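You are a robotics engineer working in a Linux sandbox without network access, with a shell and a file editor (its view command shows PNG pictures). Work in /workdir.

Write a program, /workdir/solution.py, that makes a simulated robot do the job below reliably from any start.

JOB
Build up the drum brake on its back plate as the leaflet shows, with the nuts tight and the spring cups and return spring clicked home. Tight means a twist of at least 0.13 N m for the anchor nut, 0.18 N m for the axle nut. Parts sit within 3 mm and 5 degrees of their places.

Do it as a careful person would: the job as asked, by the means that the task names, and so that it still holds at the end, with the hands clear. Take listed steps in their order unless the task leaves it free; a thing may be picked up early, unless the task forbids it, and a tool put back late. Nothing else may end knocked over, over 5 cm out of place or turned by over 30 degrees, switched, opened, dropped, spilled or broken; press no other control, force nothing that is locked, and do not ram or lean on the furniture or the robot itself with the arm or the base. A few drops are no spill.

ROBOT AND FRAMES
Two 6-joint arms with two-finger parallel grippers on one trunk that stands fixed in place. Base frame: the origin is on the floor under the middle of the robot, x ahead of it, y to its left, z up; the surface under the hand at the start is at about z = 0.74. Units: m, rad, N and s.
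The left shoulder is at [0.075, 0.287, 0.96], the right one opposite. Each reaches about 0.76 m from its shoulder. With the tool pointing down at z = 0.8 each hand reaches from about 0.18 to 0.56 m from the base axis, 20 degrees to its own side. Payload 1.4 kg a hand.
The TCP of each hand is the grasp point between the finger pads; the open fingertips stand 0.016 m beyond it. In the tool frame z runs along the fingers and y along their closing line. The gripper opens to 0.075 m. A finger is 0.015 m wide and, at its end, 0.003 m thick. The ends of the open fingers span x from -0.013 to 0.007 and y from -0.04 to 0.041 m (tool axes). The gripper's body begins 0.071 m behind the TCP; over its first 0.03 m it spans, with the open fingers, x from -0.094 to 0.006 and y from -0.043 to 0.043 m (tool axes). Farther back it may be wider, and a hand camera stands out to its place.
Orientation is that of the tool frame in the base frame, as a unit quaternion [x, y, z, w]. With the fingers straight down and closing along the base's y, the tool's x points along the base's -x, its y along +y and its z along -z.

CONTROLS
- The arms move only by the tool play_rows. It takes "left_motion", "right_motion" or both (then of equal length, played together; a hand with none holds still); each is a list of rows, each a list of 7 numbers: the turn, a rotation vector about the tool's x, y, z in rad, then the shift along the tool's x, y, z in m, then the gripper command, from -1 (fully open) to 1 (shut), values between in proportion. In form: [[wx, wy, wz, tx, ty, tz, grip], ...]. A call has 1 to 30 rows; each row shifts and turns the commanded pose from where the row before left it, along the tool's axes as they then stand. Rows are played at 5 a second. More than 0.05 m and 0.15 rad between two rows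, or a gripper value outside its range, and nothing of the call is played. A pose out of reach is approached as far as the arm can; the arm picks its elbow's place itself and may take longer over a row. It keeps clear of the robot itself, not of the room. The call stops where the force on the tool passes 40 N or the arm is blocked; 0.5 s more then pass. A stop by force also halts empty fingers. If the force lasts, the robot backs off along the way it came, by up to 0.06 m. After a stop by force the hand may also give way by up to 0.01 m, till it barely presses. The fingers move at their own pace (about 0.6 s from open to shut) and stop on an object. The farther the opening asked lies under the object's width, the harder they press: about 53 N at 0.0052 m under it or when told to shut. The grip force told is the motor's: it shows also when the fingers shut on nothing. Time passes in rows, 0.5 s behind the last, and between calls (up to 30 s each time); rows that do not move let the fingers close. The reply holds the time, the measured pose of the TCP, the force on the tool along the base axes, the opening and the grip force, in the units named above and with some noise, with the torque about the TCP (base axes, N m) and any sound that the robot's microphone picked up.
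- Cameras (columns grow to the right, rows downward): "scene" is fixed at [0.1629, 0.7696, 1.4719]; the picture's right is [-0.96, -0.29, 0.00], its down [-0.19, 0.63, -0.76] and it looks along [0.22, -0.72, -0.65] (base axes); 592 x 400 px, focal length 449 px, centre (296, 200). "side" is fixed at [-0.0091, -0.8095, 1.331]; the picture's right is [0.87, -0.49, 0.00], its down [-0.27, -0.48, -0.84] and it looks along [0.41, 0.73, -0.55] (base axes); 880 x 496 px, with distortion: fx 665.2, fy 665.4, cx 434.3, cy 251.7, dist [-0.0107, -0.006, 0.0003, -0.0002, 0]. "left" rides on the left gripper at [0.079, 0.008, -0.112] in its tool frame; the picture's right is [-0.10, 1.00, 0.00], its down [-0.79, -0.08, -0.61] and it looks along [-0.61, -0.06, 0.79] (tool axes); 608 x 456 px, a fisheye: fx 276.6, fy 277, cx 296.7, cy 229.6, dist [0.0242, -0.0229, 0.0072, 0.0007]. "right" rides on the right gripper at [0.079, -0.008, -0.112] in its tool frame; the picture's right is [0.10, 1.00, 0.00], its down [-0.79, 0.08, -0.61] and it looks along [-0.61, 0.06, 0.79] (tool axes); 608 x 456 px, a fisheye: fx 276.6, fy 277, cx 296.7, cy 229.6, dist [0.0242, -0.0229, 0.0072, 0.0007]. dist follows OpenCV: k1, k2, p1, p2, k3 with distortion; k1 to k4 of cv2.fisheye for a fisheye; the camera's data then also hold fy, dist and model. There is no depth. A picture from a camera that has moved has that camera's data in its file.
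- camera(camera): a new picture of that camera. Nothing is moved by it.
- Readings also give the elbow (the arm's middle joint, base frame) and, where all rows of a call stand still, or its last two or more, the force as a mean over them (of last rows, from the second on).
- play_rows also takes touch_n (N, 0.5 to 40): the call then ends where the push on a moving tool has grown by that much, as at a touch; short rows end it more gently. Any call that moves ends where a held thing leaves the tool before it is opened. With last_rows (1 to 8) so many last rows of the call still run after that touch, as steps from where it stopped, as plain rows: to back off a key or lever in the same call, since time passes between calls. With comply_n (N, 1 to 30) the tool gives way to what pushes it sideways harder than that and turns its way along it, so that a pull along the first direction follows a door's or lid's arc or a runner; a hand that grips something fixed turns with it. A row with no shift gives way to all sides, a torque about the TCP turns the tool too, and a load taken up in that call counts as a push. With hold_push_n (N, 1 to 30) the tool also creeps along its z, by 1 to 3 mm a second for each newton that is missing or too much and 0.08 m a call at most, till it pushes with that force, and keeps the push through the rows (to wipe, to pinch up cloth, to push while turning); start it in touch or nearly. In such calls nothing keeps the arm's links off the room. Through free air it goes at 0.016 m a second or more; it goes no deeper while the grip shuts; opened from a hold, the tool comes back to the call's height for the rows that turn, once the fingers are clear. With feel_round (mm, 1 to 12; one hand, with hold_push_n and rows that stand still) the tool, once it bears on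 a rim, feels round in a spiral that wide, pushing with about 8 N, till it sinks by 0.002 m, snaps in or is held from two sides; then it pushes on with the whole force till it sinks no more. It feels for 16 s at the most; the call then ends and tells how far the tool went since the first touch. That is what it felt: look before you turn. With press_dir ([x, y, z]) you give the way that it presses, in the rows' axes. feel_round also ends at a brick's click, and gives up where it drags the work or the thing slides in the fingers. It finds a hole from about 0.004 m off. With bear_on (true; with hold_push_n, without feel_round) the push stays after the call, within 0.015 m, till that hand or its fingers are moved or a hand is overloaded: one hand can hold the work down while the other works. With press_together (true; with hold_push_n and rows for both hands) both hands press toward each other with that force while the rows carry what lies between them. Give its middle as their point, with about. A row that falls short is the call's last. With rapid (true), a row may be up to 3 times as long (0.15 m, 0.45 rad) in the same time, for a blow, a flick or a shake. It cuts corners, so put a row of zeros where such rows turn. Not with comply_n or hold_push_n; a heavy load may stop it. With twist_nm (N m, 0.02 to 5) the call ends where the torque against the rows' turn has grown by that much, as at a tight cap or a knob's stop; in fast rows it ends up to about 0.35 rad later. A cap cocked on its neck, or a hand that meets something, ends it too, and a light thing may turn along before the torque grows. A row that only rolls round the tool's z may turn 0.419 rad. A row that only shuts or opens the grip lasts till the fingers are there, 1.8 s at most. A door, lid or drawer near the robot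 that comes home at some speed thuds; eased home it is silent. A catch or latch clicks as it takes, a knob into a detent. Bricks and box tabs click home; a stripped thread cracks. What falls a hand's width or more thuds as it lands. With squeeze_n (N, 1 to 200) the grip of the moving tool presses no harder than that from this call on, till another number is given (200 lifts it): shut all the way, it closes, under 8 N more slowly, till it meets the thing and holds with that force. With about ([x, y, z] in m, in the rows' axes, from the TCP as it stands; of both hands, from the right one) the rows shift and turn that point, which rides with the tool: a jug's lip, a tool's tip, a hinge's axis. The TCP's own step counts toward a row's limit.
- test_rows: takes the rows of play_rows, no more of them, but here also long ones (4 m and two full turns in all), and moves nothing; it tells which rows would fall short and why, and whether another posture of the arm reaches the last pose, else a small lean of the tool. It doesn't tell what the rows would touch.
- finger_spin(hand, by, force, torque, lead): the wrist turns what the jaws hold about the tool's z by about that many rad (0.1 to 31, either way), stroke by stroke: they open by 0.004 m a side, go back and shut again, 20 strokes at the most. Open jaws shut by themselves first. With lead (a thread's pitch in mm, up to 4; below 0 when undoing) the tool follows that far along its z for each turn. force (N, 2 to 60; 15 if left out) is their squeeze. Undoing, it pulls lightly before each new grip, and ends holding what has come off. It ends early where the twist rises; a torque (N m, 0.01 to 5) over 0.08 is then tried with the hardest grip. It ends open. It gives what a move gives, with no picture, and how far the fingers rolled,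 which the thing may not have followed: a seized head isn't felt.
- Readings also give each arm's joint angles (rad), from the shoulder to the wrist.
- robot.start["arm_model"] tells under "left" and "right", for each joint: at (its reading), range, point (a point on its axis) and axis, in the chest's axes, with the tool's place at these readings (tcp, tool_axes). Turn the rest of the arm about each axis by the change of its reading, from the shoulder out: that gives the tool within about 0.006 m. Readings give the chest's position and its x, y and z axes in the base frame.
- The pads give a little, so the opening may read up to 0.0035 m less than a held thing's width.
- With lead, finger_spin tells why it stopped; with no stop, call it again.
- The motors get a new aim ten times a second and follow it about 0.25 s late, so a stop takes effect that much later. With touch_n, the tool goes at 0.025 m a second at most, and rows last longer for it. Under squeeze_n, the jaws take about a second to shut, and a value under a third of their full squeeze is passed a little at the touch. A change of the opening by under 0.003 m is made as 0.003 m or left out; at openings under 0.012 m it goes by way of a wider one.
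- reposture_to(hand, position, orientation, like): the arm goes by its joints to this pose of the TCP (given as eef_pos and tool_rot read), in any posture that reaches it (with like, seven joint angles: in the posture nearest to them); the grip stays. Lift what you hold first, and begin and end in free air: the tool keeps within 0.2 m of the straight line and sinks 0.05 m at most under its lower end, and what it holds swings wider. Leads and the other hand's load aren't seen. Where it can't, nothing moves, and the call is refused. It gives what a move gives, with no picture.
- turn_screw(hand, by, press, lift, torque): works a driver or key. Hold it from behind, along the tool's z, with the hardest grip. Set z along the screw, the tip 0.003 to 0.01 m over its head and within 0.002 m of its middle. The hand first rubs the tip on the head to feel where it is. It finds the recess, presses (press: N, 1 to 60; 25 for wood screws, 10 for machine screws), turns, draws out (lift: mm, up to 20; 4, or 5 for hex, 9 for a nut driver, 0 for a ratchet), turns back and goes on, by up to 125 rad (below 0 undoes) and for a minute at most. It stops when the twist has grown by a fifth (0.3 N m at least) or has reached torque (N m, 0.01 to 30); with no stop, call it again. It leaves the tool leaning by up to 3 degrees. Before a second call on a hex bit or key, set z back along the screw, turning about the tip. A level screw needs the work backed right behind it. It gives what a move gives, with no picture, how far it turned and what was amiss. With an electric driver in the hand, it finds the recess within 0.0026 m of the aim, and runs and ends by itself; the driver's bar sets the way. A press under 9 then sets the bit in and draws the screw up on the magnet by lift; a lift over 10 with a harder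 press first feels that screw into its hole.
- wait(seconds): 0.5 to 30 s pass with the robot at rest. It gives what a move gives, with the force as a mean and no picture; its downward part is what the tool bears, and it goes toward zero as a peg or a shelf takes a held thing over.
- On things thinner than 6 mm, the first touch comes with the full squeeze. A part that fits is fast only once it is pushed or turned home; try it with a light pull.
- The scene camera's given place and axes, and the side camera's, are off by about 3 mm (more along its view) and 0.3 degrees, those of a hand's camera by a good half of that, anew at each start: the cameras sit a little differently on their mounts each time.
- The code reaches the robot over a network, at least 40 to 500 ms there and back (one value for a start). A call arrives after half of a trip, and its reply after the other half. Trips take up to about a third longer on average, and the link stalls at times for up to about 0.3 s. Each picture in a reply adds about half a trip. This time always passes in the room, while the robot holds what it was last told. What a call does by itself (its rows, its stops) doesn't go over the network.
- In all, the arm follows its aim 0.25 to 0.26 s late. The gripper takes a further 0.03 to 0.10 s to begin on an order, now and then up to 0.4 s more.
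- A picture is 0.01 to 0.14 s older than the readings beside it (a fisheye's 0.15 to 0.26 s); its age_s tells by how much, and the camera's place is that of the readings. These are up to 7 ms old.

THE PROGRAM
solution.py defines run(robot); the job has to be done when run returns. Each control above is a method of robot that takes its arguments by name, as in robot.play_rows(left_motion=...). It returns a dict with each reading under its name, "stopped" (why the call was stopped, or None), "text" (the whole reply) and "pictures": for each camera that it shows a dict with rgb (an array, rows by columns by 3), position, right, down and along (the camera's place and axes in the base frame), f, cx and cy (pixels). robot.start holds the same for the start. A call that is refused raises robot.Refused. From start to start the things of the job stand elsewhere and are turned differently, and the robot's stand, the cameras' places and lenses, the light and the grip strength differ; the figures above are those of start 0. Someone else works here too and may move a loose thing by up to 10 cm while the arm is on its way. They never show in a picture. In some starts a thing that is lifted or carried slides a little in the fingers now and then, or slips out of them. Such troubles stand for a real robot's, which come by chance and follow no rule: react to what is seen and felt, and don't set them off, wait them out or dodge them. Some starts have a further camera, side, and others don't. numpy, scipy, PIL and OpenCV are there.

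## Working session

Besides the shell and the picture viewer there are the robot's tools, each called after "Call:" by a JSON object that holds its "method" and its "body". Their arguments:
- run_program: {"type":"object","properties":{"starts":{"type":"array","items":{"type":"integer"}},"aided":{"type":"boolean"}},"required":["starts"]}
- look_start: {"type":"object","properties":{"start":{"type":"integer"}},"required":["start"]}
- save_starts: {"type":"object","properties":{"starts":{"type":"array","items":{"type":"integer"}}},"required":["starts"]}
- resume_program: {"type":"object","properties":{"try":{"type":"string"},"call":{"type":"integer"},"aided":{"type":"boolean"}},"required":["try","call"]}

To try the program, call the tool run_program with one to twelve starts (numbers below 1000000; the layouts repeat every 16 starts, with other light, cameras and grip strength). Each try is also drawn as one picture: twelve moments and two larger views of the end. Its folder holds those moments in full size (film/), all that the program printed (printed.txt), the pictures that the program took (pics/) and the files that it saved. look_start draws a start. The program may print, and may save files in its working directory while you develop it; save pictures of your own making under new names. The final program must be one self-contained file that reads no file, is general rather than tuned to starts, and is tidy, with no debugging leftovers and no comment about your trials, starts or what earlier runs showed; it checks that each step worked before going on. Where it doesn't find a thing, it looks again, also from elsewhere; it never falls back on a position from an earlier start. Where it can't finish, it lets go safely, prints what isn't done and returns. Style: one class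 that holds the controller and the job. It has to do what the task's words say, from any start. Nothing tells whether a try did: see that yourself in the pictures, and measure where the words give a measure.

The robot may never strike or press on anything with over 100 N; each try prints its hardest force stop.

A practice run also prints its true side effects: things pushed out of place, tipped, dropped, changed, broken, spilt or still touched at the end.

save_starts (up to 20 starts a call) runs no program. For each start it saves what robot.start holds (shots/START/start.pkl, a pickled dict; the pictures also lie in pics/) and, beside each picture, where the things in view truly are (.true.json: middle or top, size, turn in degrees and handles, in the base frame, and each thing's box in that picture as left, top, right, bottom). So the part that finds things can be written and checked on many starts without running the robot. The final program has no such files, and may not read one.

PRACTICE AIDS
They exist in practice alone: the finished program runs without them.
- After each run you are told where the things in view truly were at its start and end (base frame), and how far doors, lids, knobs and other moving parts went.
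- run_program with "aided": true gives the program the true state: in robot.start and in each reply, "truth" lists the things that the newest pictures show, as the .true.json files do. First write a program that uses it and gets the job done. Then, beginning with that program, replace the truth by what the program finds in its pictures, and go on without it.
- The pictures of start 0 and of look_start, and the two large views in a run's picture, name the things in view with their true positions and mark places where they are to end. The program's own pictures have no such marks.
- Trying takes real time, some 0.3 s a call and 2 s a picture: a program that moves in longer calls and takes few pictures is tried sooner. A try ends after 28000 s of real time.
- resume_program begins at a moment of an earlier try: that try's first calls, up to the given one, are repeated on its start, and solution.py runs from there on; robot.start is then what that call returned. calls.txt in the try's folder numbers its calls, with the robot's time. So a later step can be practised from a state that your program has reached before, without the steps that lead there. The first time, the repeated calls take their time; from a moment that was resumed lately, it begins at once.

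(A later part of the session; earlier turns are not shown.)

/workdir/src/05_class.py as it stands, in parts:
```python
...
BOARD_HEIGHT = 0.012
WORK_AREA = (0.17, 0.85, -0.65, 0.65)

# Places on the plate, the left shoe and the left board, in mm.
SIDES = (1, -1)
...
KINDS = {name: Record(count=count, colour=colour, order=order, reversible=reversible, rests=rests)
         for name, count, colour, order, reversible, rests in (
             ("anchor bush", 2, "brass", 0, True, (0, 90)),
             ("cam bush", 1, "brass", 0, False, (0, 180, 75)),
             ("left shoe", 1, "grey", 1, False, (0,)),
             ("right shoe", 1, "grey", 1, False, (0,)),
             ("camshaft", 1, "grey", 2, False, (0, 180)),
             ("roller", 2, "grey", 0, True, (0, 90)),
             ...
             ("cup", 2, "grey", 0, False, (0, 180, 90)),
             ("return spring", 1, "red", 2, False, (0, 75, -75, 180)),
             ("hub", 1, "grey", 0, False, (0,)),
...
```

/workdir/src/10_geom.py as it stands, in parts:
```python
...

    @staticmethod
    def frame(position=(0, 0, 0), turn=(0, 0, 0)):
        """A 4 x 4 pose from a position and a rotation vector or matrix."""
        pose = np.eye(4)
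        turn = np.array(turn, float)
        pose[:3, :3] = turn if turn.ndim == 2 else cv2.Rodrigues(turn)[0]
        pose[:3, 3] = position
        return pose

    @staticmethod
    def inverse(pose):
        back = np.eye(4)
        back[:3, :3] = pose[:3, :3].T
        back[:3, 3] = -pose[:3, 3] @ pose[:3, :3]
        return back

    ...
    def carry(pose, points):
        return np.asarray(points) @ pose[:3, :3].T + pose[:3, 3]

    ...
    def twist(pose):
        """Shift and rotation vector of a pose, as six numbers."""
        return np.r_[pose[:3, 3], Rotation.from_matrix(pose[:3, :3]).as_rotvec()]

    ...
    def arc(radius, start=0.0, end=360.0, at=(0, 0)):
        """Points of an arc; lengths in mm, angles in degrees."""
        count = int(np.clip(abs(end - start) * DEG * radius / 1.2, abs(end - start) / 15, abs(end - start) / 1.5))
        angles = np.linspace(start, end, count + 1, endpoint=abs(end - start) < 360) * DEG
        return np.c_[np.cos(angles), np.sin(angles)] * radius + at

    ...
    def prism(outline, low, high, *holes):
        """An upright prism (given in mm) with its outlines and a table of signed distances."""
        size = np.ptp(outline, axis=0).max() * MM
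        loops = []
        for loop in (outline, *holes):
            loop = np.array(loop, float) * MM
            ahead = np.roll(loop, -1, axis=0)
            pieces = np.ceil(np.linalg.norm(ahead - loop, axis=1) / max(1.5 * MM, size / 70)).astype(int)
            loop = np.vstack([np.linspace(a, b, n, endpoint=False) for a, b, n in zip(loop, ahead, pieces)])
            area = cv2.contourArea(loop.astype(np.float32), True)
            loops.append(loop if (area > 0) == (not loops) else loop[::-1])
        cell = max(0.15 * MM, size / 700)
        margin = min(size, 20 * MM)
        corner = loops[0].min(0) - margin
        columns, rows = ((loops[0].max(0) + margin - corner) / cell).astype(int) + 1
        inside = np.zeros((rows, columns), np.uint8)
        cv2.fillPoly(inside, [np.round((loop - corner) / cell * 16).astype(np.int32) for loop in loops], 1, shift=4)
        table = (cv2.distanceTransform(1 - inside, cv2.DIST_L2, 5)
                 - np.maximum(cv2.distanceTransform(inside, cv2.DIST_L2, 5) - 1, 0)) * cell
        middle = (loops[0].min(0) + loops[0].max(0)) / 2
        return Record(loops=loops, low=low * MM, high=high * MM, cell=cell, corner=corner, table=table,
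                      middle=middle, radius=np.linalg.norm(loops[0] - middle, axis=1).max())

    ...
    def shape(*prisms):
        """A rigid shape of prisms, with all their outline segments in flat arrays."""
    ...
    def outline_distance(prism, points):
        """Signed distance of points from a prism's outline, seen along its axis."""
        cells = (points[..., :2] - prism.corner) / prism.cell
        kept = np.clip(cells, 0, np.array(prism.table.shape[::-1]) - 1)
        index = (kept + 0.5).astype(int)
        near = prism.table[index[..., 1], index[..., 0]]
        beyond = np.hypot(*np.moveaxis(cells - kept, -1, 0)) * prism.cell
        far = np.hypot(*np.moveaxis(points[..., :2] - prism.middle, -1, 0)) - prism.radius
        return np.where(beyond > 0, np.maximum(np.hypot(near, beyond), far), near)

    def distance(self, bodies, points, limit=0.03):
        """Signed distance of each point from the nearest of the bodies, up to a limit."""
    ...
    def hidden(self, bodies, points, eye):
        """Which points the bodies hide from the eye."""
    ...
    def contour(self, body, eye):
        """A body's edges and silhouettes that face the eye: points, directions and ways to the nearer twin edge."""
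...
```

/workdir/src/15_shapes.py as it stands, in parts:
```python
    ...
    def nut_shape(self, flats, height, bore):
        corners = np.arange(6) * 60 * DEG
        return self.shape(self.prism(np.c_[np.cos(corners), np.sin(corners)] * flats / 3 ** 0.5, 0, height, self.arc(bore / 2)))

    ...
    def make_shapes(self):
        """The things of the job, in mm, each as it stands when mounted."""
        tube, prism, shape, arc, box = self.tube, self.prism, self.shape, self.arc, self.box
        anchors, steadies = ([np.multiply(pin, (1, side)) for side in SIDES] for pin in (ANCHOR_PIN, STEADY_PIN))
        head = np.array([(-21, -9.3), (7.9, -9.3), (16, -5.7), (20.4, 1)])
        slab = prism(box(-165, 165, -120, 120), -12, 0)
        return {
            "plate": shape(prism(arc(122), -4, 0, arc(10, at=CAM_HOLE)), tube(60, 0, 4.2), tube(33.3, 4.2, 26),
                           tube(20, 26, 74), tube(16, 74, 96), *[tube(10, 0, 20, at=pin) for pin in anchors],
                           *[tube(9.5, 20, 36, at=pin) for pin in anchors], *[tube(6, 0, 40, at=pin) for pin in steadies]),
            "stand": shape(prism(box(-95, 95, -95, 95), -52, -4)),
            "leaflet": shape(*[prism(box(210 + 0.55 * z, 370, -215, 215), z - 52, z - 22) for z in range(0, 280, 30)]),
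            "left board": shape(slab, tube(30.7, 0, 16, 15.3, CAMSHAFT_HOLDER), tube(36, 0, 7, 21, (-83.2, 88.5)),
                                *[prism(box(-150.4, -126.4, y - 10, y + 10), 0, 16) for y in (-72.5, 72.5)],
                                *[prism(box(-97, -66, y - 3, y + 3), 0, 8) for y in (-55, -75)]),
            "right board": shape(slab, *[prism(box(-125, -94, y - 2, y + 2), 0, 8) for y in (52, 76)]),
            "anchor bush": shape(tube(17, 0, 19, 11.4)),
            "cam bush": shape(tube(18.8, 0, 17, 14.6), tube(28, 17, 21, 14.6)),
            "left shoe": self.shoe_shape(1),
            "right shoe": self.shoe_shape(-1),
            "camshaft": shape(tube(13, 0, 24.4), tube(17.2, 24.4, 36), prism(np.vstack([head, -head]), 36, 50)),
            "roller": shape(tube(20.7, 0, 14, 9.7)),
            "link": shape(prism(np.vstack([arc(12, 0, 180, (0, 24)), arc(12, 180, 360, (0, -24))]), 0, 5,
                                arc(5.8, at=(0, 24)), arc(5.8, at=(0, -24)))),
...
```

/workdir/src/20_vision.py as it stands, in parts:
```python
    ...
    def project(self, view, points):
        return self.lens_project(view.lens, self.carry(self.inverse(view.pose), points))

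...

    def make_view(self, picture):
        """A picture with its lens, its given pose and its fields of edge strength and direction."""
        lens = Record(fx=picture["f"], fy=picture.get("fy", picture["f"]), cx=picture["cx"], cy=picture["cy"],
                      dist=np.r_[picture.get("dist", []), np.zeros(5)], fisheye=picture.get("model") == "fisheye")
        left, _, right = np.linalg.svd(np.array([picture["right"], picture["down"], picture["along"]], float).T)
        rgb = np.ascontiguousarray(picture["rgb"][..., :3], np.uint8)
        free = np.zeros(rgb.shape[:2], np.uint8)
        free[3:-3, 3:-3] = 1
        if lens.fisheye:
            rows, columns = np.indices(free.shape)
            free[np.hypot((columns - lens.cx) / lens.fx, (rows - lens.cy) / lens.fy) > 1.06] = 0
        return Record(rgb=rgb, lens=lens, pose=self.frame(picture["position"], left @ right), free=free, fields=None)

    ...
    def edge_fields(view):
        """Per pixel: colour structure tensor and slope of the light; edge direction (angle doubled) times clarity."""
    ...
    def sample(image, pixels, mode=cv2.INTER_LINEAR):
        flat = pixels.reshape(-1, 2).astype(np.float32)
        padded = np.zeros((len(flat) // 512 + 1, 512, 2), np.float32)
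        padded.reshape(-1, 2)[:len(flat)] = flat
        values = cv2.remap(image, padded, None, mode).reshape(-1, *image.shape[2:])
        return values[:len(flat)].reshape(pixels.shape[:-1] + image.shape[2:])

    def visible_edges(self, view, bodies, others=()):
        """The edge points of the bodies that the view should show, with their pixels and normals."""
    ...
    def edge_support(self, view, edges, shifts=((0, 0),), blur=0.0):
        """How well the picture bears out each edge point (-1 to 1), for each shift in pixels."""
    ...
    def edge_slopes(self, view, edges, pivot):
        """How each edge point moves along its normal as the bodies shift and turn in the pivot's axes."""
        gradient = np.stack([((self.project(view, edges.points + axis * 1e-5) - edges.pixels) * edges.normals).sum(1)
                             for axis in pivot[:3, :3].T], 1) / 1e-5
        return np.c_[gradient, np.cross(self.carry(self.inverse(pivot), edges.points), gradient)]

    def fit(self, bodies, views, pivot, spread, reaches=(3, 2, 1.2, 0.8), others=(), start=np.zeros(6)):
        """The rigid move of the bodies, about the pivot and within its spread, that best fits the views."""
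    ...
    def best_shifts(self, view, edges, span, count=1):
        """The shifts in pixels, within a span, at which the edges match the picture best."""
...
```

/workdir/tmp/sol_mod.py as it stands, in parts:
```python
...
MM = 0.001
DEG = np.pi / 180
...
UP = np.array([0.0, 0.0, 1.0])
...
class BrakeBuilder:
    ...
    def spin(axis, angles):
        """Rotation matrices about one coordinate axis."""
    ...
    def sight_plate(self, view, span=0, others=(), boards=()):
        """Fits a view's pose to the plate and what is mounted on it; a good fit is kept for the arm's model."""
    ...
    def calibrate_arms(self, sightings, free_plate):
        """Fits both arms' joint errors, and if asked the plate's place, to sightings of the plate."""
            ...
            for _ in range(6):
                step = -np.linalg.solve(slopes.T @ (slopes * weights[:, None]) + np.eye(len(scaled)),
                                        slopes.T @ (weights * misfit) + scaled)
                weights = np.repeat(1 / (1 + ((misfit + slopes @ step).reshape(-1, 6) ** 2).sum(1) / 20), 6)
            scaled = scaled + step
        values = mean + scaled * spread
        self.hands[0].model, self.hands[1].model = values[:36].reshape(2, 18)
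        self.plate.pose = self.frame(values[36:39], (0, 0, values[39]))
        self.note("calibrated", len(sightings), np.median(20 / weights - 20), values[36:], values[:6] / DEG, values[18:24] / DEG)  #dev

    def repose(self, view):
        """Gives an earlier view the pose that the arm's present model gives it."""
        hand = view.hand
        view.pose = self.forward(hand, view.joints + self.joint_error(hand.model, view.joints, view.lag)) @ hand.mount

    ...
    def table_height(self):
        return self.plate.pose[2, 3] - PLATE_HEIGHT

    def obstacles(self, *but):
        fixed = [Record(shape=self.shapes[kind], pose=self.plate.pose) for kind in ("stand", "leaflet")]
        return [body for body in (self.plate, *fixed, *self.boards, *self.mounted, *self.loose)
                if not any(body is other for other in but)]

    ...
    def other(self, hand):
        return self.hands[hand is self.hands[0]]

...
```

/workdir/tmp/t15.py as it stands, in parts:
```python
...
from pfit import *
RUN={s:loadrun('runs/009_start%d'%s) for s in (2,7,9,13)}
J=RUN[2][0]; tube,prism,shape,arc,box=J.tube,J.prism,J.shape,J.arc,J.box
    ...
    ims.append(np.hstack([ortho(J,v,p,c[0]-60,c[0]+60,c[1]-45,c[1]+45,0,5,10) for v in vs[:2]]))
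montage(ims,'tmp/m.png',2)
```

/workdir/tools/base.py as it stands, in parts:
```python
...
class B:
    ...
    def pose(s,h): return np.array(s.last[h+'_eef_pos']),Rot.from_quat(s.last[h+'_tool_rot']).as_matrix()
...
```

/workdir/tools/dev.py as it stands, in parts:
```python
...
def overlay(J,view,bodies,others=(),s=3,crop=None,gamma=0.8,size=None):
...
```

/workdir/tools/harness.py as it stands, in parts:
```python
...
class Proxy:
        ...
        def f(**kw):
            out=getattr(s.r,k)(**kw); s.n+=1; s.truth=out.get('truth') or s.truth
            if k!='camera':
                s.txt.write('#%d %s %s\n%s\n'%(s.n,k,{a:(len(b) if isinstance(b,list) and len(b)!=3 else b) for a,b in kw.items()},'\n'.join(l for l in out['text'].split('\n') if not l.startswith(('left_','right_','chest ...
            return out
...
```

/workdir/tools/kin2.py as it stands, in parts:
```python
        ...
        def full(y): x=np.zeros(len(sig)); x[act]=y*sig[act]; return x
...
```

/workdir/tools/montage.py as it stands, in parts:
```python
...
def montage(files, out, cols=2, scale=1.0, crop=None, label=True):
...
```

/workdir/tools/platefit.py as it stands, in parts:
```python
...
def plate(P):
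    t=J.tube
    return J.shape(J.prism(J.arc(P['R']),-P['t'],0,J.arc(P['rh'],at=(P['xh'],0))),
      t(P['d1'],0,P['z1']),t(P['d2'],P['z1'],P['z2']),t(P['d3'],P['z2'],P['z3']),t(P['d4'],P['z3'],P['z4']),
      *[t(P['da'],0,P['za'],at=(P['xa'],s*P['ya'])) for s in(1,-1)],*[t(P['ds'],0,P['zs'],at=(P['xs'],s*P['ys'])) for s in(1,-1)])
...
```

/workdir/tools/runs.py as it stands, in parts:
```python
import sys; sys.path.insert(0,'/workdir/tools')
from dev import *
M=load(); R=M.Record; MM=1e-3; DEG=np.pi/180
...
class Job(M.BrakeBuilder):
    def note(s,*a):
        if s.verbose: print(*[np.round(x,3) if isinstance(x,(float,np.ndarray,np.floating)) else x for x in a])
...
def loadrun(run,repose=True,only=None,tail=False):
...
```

```bash
cd /workdir; export OMP_NUM_THREADS=1 OPENBLAS_NUM_THREADS=1
python - <<'E'
import re
def sub(f,a,b):
    s=open(f).read(); assert a in s,(f,a); open(f,'w').write(s.replace(a,b))
sub('src/10_geom.py','cell = max(0.15 * MM, size / 700)','cell = max(0.15 * MM, size / 450)')
sub('src/10_geom.py','corner=corner, table=table,\n','corner=corner, table=table.astype(np.float16),\n')
sub('src/10_geom.py','near = prism.table[index[..., 1], index[..., 0]]','near = prism.table[index[..., 1], index[..., 0]].astype(float)')
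sub('src/15_shapes.py','corners = np.arange(6) * 60 * DEG','corners = np.arange(30, 360, 60) * DEG')
sub('src/15_shapes.py','[(-21, -9.3), (7.9, -9.3), (16, -5.7), (20.4, 1)]','[(9.3, -21), (9.3, 7.9), (5.7, 16), (-1, 20.4)]')
sub('src/05_class.py','False, (0, 180)),','False, (0, 180, 86)),')
sub('src/05_class.py','(0, 75, -75, 180)','(0, 75, 180)')
s=open('src/20_vision.py').read(); a=s.index('    @staticmethod\n    def sight_line'); b=s.index('    def make_view')
s=s[:a]+'''    @staticmethod
    def sight_lines(view, pixels):
        """The directions in which a hand's camera sees pixels."""
        lens, k = view.lens, view.lens.dist
        flat = (pixels - [lens.cx, lens.cy]) / [lens.fx, lens.fy]
        angle = bent = np.linalg.norm(flat, axis=-1, keepdims=True) + 1e-9
        for _ in range(3):
            angle = bent / np.polyval([k[3], k[2], k[1], k[0], 1], angle ** 2)
        return np.concatenate([flat / bent * np.sin(angle), np.cos(angle)], -1) @ view.pose[:3, :3].T

'''+s[b:]
open('src/20_vision.py','w').write(s)
E
cat > src/60_find.py <<'E'
    # ------------------------------------------------------------------ finding the parts

    def body(self, kind, pose):
        return Record(kind=kind, shape=self.shapes[kind], pose=pose, score=0.0)

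    def middle(self, body):
        return self.carry(body.pose, body.shape.centre)

    def lowest(self, body):
        return (self.carry(body.pose, body.shape.balls[:, :3])[:, 2] - body.shape.balls[:, 3]).min()

    def laid(self, kind, turn, spot, floor):
        """A part with that turn and its middle over a spot, standing on a level floor."""
        body = self.body(kind, self.frame(turn=turn))
        body.pose[:3, 3] = np.r_[spot[:2] - self.middle(body)[:2], floor - self.lowest(body)]
        return body

    def rest_turns(self, kind, step, tilts=None):
        """The turns in which a part may lie, a step of yaw (degrees) apart."""
        traits, turns = KINDS[kind], []
        for tilt in tilts or traits.rests:
            span = (180 if traits.reversible and tilt == 90 else 360) if tilt % 180 else 360 / (traits.order or 360)
            turns += [self.spin(2, yaw * DEG) @ self.spin(1, tilt * DEG) for yaw in np.arange(0, span - 0.1, step)]
        return turns

    def clearest(self, views, body, count):
        """The views that show most of a body, and largest."""
        points, others = self.carry(body.pose, body.shape.balls[::len(body.shape.balls) // 16, :3]), self.obstacles(body)
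        ranked = []
        for view in views:
            sight = view.pose[:3, 3] - self.middle(body)
            if np.linalg.norm(sight) < 0.55:
                seen = self.sample(view.free, self.project(view, points), cv2.INTER_NEAREST) > 0
                seen[seen] = ~self.hidden(others, points[seen] + UP * 2 * MM, view.pose[:3, 3]) if seen.any() else []
                if seen.mean() > 0.4:
                    ranked.append((seen.mean() ** 2 * sight[2] / np.linalg.norm(sight) ** 3, view))
        return [view for _, view in sorted(ranked, key=lambda entry: -entry[0])[:count]]

    def refine(self, body, views, shift, rise, tilt, yaw, reaches, others=()):
        """Fits a body's pose to views, within the given spreads."""
        found = self.fit([body], views, self.frame(self.middle(body)), np.array([shift, shift, rise, tilt, tilt, yaw]), reaches, others)
        body.pose, body.score, body.amount = found.move @ body.pose, found.score, found.amount
        return body

    def edge_maps(self, views):
        """The edges of the views laid on level planes, 10 mm apart, as maps of edge direction."""
        x0, x1, y0, y1 = WORK_AREA
        size = round((x1 - x0) / MAP_CELL), round((y1 - y0) / MAP_CELL)
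        maps, cover = np.zeros((7, *size, 2), np.float32), np.full(size, 0.2, np.float32)
        coarse = np.stack(np.meshgrid(np.linspace(x0, x1, 70), np.linspace(y0, y1, 130), [self.table_height()], indexing="ij"), -1)[:, :, 0]
        for view in views:
            eye, field = view.pose[:3, 3], self.edge_fields(view).direction
            view.fields = None
            rows, columns = np.nonzero(np.hypot(field[..., 0], field[..., 1]) > 0.15)
            strength = field[rows, columns, 0] + 1j * field[rows, columns, 1]
            pixels, normal = np.c_[columns, rows].astype(float), np.angle(strength) / 2
            rays, next_rays = (self.sight_lines(view, at) for at in (pixels, pixels + np.c_[np.sin(normal), -np.cos(normal)]))
            steep = rays[:, 2] < -0.5
            slopes, next_slopes = (ray[steep, :2] / -ray[steep, 2:] for ray in (rays, next_rays))
            step = (next_slopes - slopes) @ [1, 1j]
            votes = np.abs(strength[steep]) * step ** 2 / np.abs(step) * rays[steep, 2] ** 4
            for level, layer in enumerate(maps):
                drop = eye[2] - self.table_height() - level * 10 * MM
                cells = np.round((eye[:2] + slopes * drop - [x0, y0]) / MAP_CELL).astype(int)
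                inside = np.all((cells >= 0) & (cells < size), axis=1)
                np.add.at(layer, tuple(cells[inside].T), np.c_[votes.real, votes.imag][inside] * drop / MAP_CELL)
            cosine = (eye - coarse)[..., 2] / np.linalg.norm(eye - coarse, axis=-1)
            seen = self.sample(view.free, self.project(view, coarse), cv2.INTER_NEAREST) * (cosine > 0.5) * cosine ** 4
            cover += cv2.resize(seen, size[::-1])
        return [np.clip(cv2.GaussianBlur(layer, (0, 0), 1.3) / cover[..., None], -0.5, 0.5) for layer in maps]

    def sweep(self, maps, bodies, count, allowed=None):
        """Slides each of the bodies over the edge maps; gives those that match best, moved to their places."""
        x0, _, y0, _ = WORK_AREA
        best, which = np.full(maps[0].shape[:2], -1.0, np.float32), np.zeros(maps[0].shape[:2], int)
        for number, body in enumerate(bodies):
            middle = self.middle(body)
            points, directions, _ = self.contour(body, middle + UP * 50)
            shown = ~self.hidden([body], points, middle + UP * 50) & (np.abs(directions[:, 2]) < 0.5)
            votes = (directions[:, :2] @ [1, 1j]) ** 2 / shown.sum()
            cells = np.round((points - middle)[:, :2] / MAP_CELL).astype(int)
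            levels = np.clip(np.round((points[:, 2] - self.table_height()) / (10 * MM)), 0, 6).astype(int)
            half, total = np.abs(cells).max(0), 0
            for level in np.flatnonzero(np.bincount(levels[shown]) > 0.15 * shown.sum()):
                kernel, chosen = np.zeros((*(2 * half + 1), 2), np.float32), shown & (levels == level)
                np.add.at(kernel, tuple((cells[chosen] + half).T), np.c_[votes.real, votes.imag][chosen])
                total = total + cv2.matchTemplate(np.pad(maps[level], [half[[0, 0]], half[[1, 1]], (0, 0)]), kernel, cv2.TM_CCORR)
            which[total > best] = number
            best = np.maximum(best, total)
        peaks = np.argwhere(best >= cv2.dilate(best, np.ones((9, 9))))
        peaks = [peak for peak in peaks[np.argsort(-best[tuple(peaks.T)])] if allowed is None or allowed(peak * MAP_CELL + [x0, y0])]
        found = []
        for peak in peaks[:count]:
            body = bodies[which[tuple(peak)]]
            found.append(self.body(body.kind, self.frame((*(peak * MAP_CELL + [x0, y0] - self.middle(body)[:2]), 0)) @ body.pose))
        return found

    def find_boards(self, views, maps):
        """Places the two boards, and has the arms' models agree with them."""
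        self.boards = []
        for side, kind in zip(SIDES, ("left board", "right board")):
            trials = [self.laid(kind, (0, 0, yaw * DEG), np.zeros(2), self.table_height()) for yaw in np.arange(-12, 12.1, 1.5)]
            trials = self.sweep(maps, trials, 3, lambda spot: 0.2 < side * (spot[1] - self.plate.pose[1, 3]) < 0.4)
            for trial in trials:
                self.refine(trial, self.clearest(views, trial, 5), 5 * MM, 0.01 * MM, 0, 0.02, (4, 3, 2, 1.2))
            self.boards.append(max(trials, key=lambda trial: trial.score))
            self.note("board", self.boards[-1].score, self.twist(self.inverse(self.plate.pose) @ self.boards[-1].pose) * 1000)  #dev
            self.forget_fields(views)
        for _ in range(2):
            sightings = [self.sight_plate(view, 4, boards=self.boards) for view in views]
            self.sightings = [sighting for sighting in sightings if sighting]
            self.forget_fields(views)
            self.calibrate_arms(self.sightings, False)
            for view in views:
                self.repose(view)
            for board in self.boards:
                self.refine(board, self.clearest(views, board, 7), 5 * MM, 0.01 * MM, 0, 0.02, (2, 1.2))
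                self.forget_fields(views)
                self.note("board", board.score, self.twist(self.inverse(self.plate.pose) @ board.pose) * 1000)  #dev

    @staticmethod
    def forget_fields(views):
        for view in views:
            view.fields = None

    def find_large(self, kind, views, maps):
        """The best fit of a large part among the likeliest places for it."""
        floor = self.table_height() + BOARD_HEIGHT * (1.2 if kind == "link" else 0.6)
        trials = [self.laid(kind, turn, np.zeros(2), floor) for turn in self.rest_turns(kind, 5, (0,))]
        fits = []
        for trial in self.sweep(maps, trials, 5, lambda spot: np.linalg.norm(spot - self.plate.pose[:2, 3]) > 0.1):
            chosen = self.clearest(views, trial, 4)
            for tilt in KINDS[kind].rests + tuple(-tilt for tilt in KINDS[kind].rests if tilt % 180) if chosen else ():
                body = self.body(kind, trial.pose @ self.frame(turn=(0, tilt * DEG, 0)))
                fits.append(self.refine(body, chosen, 8 * MM, 10 * MM, 0.08, 0.08, (7, 5, 3, 2, 1.2), self.obstacles()))
                self.note("large", kind, self.middle(body), tilt, body.score, self.colour_of(body, chosen[0]))  #dev
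                body.score *= self.colour_of(body, chosen[0]) == KINDS[kind].colour
            self.forget_fields(views)
        return max(fits, key=lambda body: body.score, default=None)

    def colour_at(self, view, pixels):
        red, green, blue = self.sample(view.rgb, pixels).T + 4.0
        shares = {"red": np.mean(red > 1.65 * np.maximum(green, blue)), "blue": np.mean(blue > 1.45 * red),
                  "brass": np.mean((blue < 0.42 * red) & (green > 0.6 * red)), "grey": 0.2}
        return max(shares, key=shares.get)

    def colour_of(self, body, view):
        points = body.shape.balls[::2, :3]
        return self.colour_at(view, self.project(view, self.carry(body.pose, points + (body.shape.centre - points) * 0.15)))

    def blobs(self, view):
        """Small spots that stand out from their surroundings: strength, place and the floor under it."""
        eye = view.pose[:3, 3]
        size = 0.02 * view.lens.fx / (1.15 * (eye[2] - self.table_height()))
        tone = (np.sqrt(view.rgb + 12.0) * 15).astype(np.uint8)
        odd = np.linalg.norm(tone - cv2.medianBlur(tone, int(size * 1.3) * 2 + 1).astype(np.float32), axis=2) * view.free
        odd = cv2.GaussianBlur(np.minimum(odd, 70), (0, 0), size * 0.3)
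        rows, columns = np.nonzero((odd >= cv2.dilate(odd, np.ones((int(size / 2) * 2 + 1,) * 2))) & (odd > BLOB_FLOOR) & (view.free > 0))
        pixels = np.c_[columns, rows].astype(float)
        rays = self.sight_lines(view, pixels)
        steep = rays[:, 2] < -0.6
        heights = self.table_height() + np.arange(0.11, 0.005, -0.002)
        lines = eye + rays[steep, None] * ((heights - eye[2]) / rays[steep, 2:])[..., None]
        under = self.distance([self.plate, *self.boards, *self.mounted], lines - UP * 9 * MM) < 0
        under[:, -1] = True
        spots = lines[np.arange(len(lines)), np.argmax(under, axis=1)]
        x0, x1, y0, y1 = WORK_AREA
        return [Record(view=view, pixel=pixel, spot=spot, size=size, merit=strength * -ray[2] / np.linalg.norm(spot - eye))
                for pixel, ray, spot, strength in zip(pixels[steep], rays[steep], spots, odd[rows, columns][steep])
                if x0 < spot[0] < x1 and y0 < spot[1] < y1]

    def explained(self, blob, bodies):
        """Whether a blob's line of sight runs through one of the bodies, above the floor under it."""
        sight = blob.view.pose[:3, 3] - blob.spot
        return self.distance(bodies, blob.spot + np.outer(np.arange(-0.002, 0.1, 0.003), sight / sight[2])).min() < 3.5 * MM

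    def guesses(self, view, spot, kinds, others, tilts=None):
        """For each kind and way of lying, the best fit near a spot in one view."""
        scale = view.lens.fx / np.linalg.norm(spot - view.pose[:3, 3])
        trials = []
        for kind in kinds:
            span = max(0.008, 0.4 * np.ptp(self.shapes[kind].balls[:, :3], axis=0).max()) * scale
            for turn in self.rest_turns(kind, 15 if KINDS[kind].order else 22.5, tilts):
                body = self.laid(kind, turn, spot, spot[2] - 8 * MM)
                body.pose[:3, 3] += self.along_sight(view, spot, self.middle(body)[2]) - self.middle(body)
                edges = self.visible_edges(view, [body])
                if edges.weights.sum() > 8:
                    match, shift = self.best_shifts(view, edges, span)[0]
                    slopes = self.edge_slopes(view, edges, self.frame(self.middle(body)))[:, :2]
                    body.pose[:2, 3] += np.linalg.lstsq(slopes, edges.normals @ shift)[0]
                    trials.append((match / (edges.weights.sum() + 10), (kind, round(turn[2, 2], 1)), body))
        best = {}
        for _, manner, body in sorted(trials, key=lambda trial: -trial[0]):
            best.setdefault(manner, body)
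        return [self.refine(body, [view], 3 * MM, 3 * MM, 0.03, 0.2, (2, 1.2, 0.8), others) for body in list(best.values())[:6]]

    @staticmethod
    def along_sight(view, point, height):
        sight = point - view.pose[:3, 3]
        return point + sight * (height - point[2]) / sight[2]

    def triangulate(self, body, views, others):
        """Slides a body along the first view's line of sight to where the other views bear it out."""
        middle = self.middle(body)
        places = np.array([self.along_sight(views[0], middle, middle[2] + rise) for rise in np.arange(-0.016, 0.0161, 0.001)])
        support = np.zeros(len(places))
        for view in views[1:]:
            edges = self.visible_edges(view, [body], others)
            if len(edges.points):
                support += self.edge_support(view, edges, self.project(view, places) - self.project(view, middle), 1.0) @ edges.weights
        if support.max() > 0:
            body.pose = self.frame(places[np.argmax(support)] - middle) @ body.pose
        return self.refine(body, views, 3 * MM, 4 * MM, 0.03, 0.1, (2, 1.2), others)

    def find_small(self, views, kinds):
        """Fits the small parts to the blobs of the views; gives a list of rival fits, best first, for each find."""
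        blobs = sorted((blob for view in views for blob in self.blobs(view)), key=lambda blob: -blob.merit)
        known, tried, finds = self.obstacles(), [], []
        for blob in blobs:
            near = [other for other in tried if np.linalg.norm(other.spot[:2] - blob.spot[:2]) < 0.012]
            echoes = sum(np.linalg.norm(other.spot[:2] - blob.spot[:2]) < 0.018 for other in blobs)
            if len(near) > 1 or echoes < min(2, len(views) // 3) or self.explained(blob, known):
                continue
            tried.append(blob)
            colour = self.colour_at(blob.view, blob.pixel + self.arc(1.0)[::3].repeat(3, 0) * np.tile([0.1, 0.25, 0.4], 8)[:, None] * blob.size)
            rivals = self.guesses(blob.view, blob.spot, [kind for kind in kinds if KINDS[kind].colour == colour], known)
            rivals = [body for body in rivals if body.score > 0.3]
            if rivals:
                chosen = [blob.view] + self.clearest([view for view in views if view is not blob.view], rivals[0], 3)
                rivals = sorted((self.triangulate(body, chosen, known) for body in rivals), key=lambda body: -body.score)
                self.note("blob", blob.spot, blob.merit, colour, *[f"{b.kind}/{np.arccos(b.pose[2, 2]) / DEG:.0f}/{b.score:.2f}/{b.amount:.0f}" for b in rivals[:3]])  #dev
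                if rivals[0].score > 0.3:
                    finds.append(rivals)
                    known.append(rivals[0])
            if sum(view.fields is not None for view in views) > 7:
                self.forget_fields(views)
        self.forget_fields(views)
        return finds

E
sed -i 's/^WORK_AREA = .*/&\nMAP_CELL = 0.002\nBLOB_FLOOR = 12/' src/05_class.py
cat > tmp/t16.py <<'E'
import sys,time; sys.path.insert(0,'/workdir/tools')
from runs import *
for s in map(int,sys.argv[1:]):
    J,V,T=loadrun('runs/009_start%d'%s,only=lambda k:k['tag']=='survey'); t=time.time(); print('=====',s)
    maps=J.edge_maps(V[:18]); print('maps',time.time()-t); J.note=lambda *a: print(*[np.round(x,3) if not isinstance(x,str) else x for x in a]) if a[0] in('board','large','blob','calibrated') else 0
    J.find_boards(V,maps); print(time.time()-t); maps=J.edge_maps(V[:18])
    for k in M.LARGE:
        b=J.find_large(k,V,maps); J.loose.append(b)
    print(time.time()-t)
    F=J.find_small(V,[k for k in M.KINDS if k not in M.LARGE]); print(time.time()-t)
    B=J.loose+[f[0] for f in F]
    for t in T:
        b=min(B,key=lambda b:np.linalg.norm(J.middle(b)-t['centre'])); print('%24s %3d | %14s %3.0f %.2f'%(t['name'],t['tilt'],b.kind,np.arccos(b.pose[2,2])/DEG,b.score),np.round((J.middle(b)-t['centre']+[0,0,.74-J.table_height()])/MM,1))
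E
python tmp/t16.py 2
```

```text
===== 2
maps 1.6875903606414795
board 0.32 [  1.084 281.444 -39.998   0.     -0.     -3.237]
board 0.276 [  -5.862 -283.136  -40.       0.      -0.      28.615]
calibrated 23 8.131 [ 0.458 -0.029  0.789 -0.022] [ 1.637  0.081 -0.336 -1.891  1.981 -3.974] [-0.3    0.114 -0.02   0.709  1.776  3.176]
board 0.389 [  1.105 281.27  -39.996   0.     -0.     -1.957]
board 0.317 [  -5.956 -283.91   -39.999    0.       0.      26.181]
calibrated 23 8.523 [ 0.458 -0.029  0.789 -0.022] [ 1.625  0.072 -0.341 -1.89   1.95  -3.975] [-0.296  0.165 -0.102  0.788  1.801  3.181]
board 0.391 [  1.059 281.155 -39.994   0.     -0.     -1.603]
board 0.318 [  -5.942 -284.215  -39.998    0.       0.      26.24 ]
9.857121467590332
large left shoe [ 0.509 -0.373  0.764] 0 0.386 grey
large left shoe [0.525 0.309 0.767] 0 0.488 grey
large left shoe [ 0.36  -0.042  0.751] 0 0.276 grey
large left shoe [ 0.357 -0.025  0.752] 0 0.28 grey
large left shoe [0.506 0.328 0.758] 0 0.215 grey
large right shoe [ 0.506 -0.372  0.766] 0 0.467 grey
large right shoe [ 0.485 -0.369  0.763] 0 0.285 grey
large right shoe [0.525 0.309 0.768] 0 0.494 grey
large right shoe [ 0.36  -0.042  0.751] 0 0.279 grey
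large right shoe [0.51  0.329 0.753] 0 0.206 grey
large hub [ 0.295 -0.361  0.778] 0 0.522 grey
large hub [0.315 0.324 0.76 ] 0 0.103 grey
large hub [0.306 0.347 0.773] 0 0.076 grey
large hub [0.406 0.403 0.764] 0 0.073 grey
large hub [0.426 0.431 0.766] 0 0.067 grey
large return spring [0.284 0.325 0.75 ] 0 0.248 red
large return spring [0.284 0.338 0.745] 75 0.326 red
large return spring [0.285 0.327 0.747] 180 0.214 red
large return spring [0.284 0.328 0.766] -75 0.236 red
large return spring [0.268 0.357 0.741] 0 0.232 grey
large return spring [0.268 0.353 0.738] 75 0.473 grey
large return spring [0.267 0.355 0.755] 180 0.219 grey
large return spring [0.265 0.358 0.76 ] -75 0.261 grey
large return spring [0.268 0.36  0.739] 0 0.283 grey
large return spring [0.267 0.357 0.757] 75 0.36 grey
large return spring [0.268 0.364 0.74 ] 180 0.286 grey
large return spring [0.268 0.364 0.741] -75 0.484 grey
large return spring [0.268 0.351 0.736] 0 0.259 grey
large return spring [0.266 0.356 0.764] 75 0.329 grey
large return spring [0.264 0.346 0.761] 180 0.186 grey
large return spring [0.268 0.343 0.737] -75 0.446 grey
large return spring [0.367 0.375 0.744] 0 0.222 grey
large return spring [0.372 0.374 0.728] 75 0.478 grey
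large return spring [0.367 0.376 0.744] 180 0.23 grey
large return spring [0.364 0.377 0.742] -75 0.213 grey
large link [ 0.26  -0.281  0.741] 0 0.317 grey
large link [0.449 0.531 0.762] 0 0.235 grey
large link [0.381 0.191 0.76 ] 0 0.581 grey
large link [0.451 0.344 0.749] 0 0.223 grey
large link [0.276 0.349 0.742] 0 0.18 red
27.421135187149048Traceback (most recent call last):
  File "/workdir/tmp/t16.py", line 10, in <module>
    F=J.find_small(V,[k for k in M.KINDS if k not in M.LARGE]); print(time.time()-t)
  File "/workdir/tmp/sol_mod.py", line 1170, in find_small
    colour = self.colour_at(blob.view, blob.pixel + self.arc(1.0)[::3].repeat(3, 0) * np.tile([0.1, 0.25, 0.4], 8)[:, None] * blob.size)
                                                    ~~~~~~~~~~~~~~~~~~~~~~~~~~~~~~~~^~~~~~~~~~~~~~~~~~~~~~~~~~~~~~~~~~~~~~~
ValueError: operands could not be broadcast together with shapes (27,2) (24,1) 
```

```bash
cd /workdir; export OMP_NUM_THREADS=1 OPENBLAS_NUM_THREADS=1
python - <<'E'
def sub(f,a,b):
    s=open(f).read(); assert a in s,(f,a); open(f,'w').write(s.replace(a,b))
f='src/60_find.py'
sub(f,"blob.pixel + self.arc(1.0)[::3].repeat(3, 0) * np.tile([0.1, 0.25, 0.4], 8)[:, None] * blob.size","blob.pixel + np.vstack([self.arc(share * blob.size) for share in (0.15, 0.3, 0.45)])")
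sub(f,'''                self.note("board", board.score, self.twist(self.inverse(self.plate.pose) @ board.pose) * 1000)  #dev
''','''                self.note("board", board.score, self.twist(self.inverse(self.plate.pose) @ board.pose) * 1000)  #dev
        for view in views:
            sighting = self.sight_plate(view, boards=self.boards)
            view.pose, view.fields = self.plate.pose @ sighting.camera if sighting else view.pose, None
''')
sub(f,'''        floor = self.table_height() + BOARD_HEIGHT * (1.2 if kind == "link" else 0.6)
''','''        floor = self.table_height() + BOARD_HEIGHT * (1.2 if kind == "link" else 0.7)
''')
E
cat > tmp/t17.py <<'E'
import sys,time; sys.path.insert(0,'/workdir/tools')
from runs import *
J,V,T=loadrun('runs/009_start2',only=lambda k:k['tag']=='survey')
maps=J.edge_maps(V[:18]); J.find_boards(V,maps); maps=J.edge_maps(V[:18]); ims=[]
for k in('left shoe','right shoe'):
    tr=J.sweep(maps,[J.laid(k,t,np.zeros(2),J.table_height()+.01) for t in J.rest_turns(k,5)],2,lambda s:s[1]>.15)[0]
    vs=J.clearest(V,tr,4); J.refine(tr,vs,.008,.01,.08,.08,(7,5,3,2,1.2)); print(tr.score,J.twist(tr.pose))
    for v in vs: ims.append(cv2.resize(overlay(J,v,[tr],s=2,size=260),(480,480)))
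m=maps[3]; h=np.dstack([(np.angle(m[...,0]+1j*m[...,1])%(2*np.pi))*90/np.pi,np.full(m.shape[:2],255),np.clip(np.hypot(m[...,0],m[...,1])*900,0,255)]).astype(np.uint8)
h=cv2.resize(cv2.cvtColor(h,cv2.COLOR_HSV2BGR)[::-1,::-1],(1300,680)); montage(ims,'tmp/m.png',4); a=cv2.imread('tmp/m.png'); cv2.imwrite('tmp/m.png',np.vstack([a,np.pad(h,((0,0),(0,620),(0,0)))]))
E
python tmp/t17.py
```

```text
0.5054016769226465 [ 0.525  0.248  0.751 -0.022 -0.004 -0.023]
0.4380923534934128 [ 0.525  0.248  0.75  -0.005  0.02   3.141]
```

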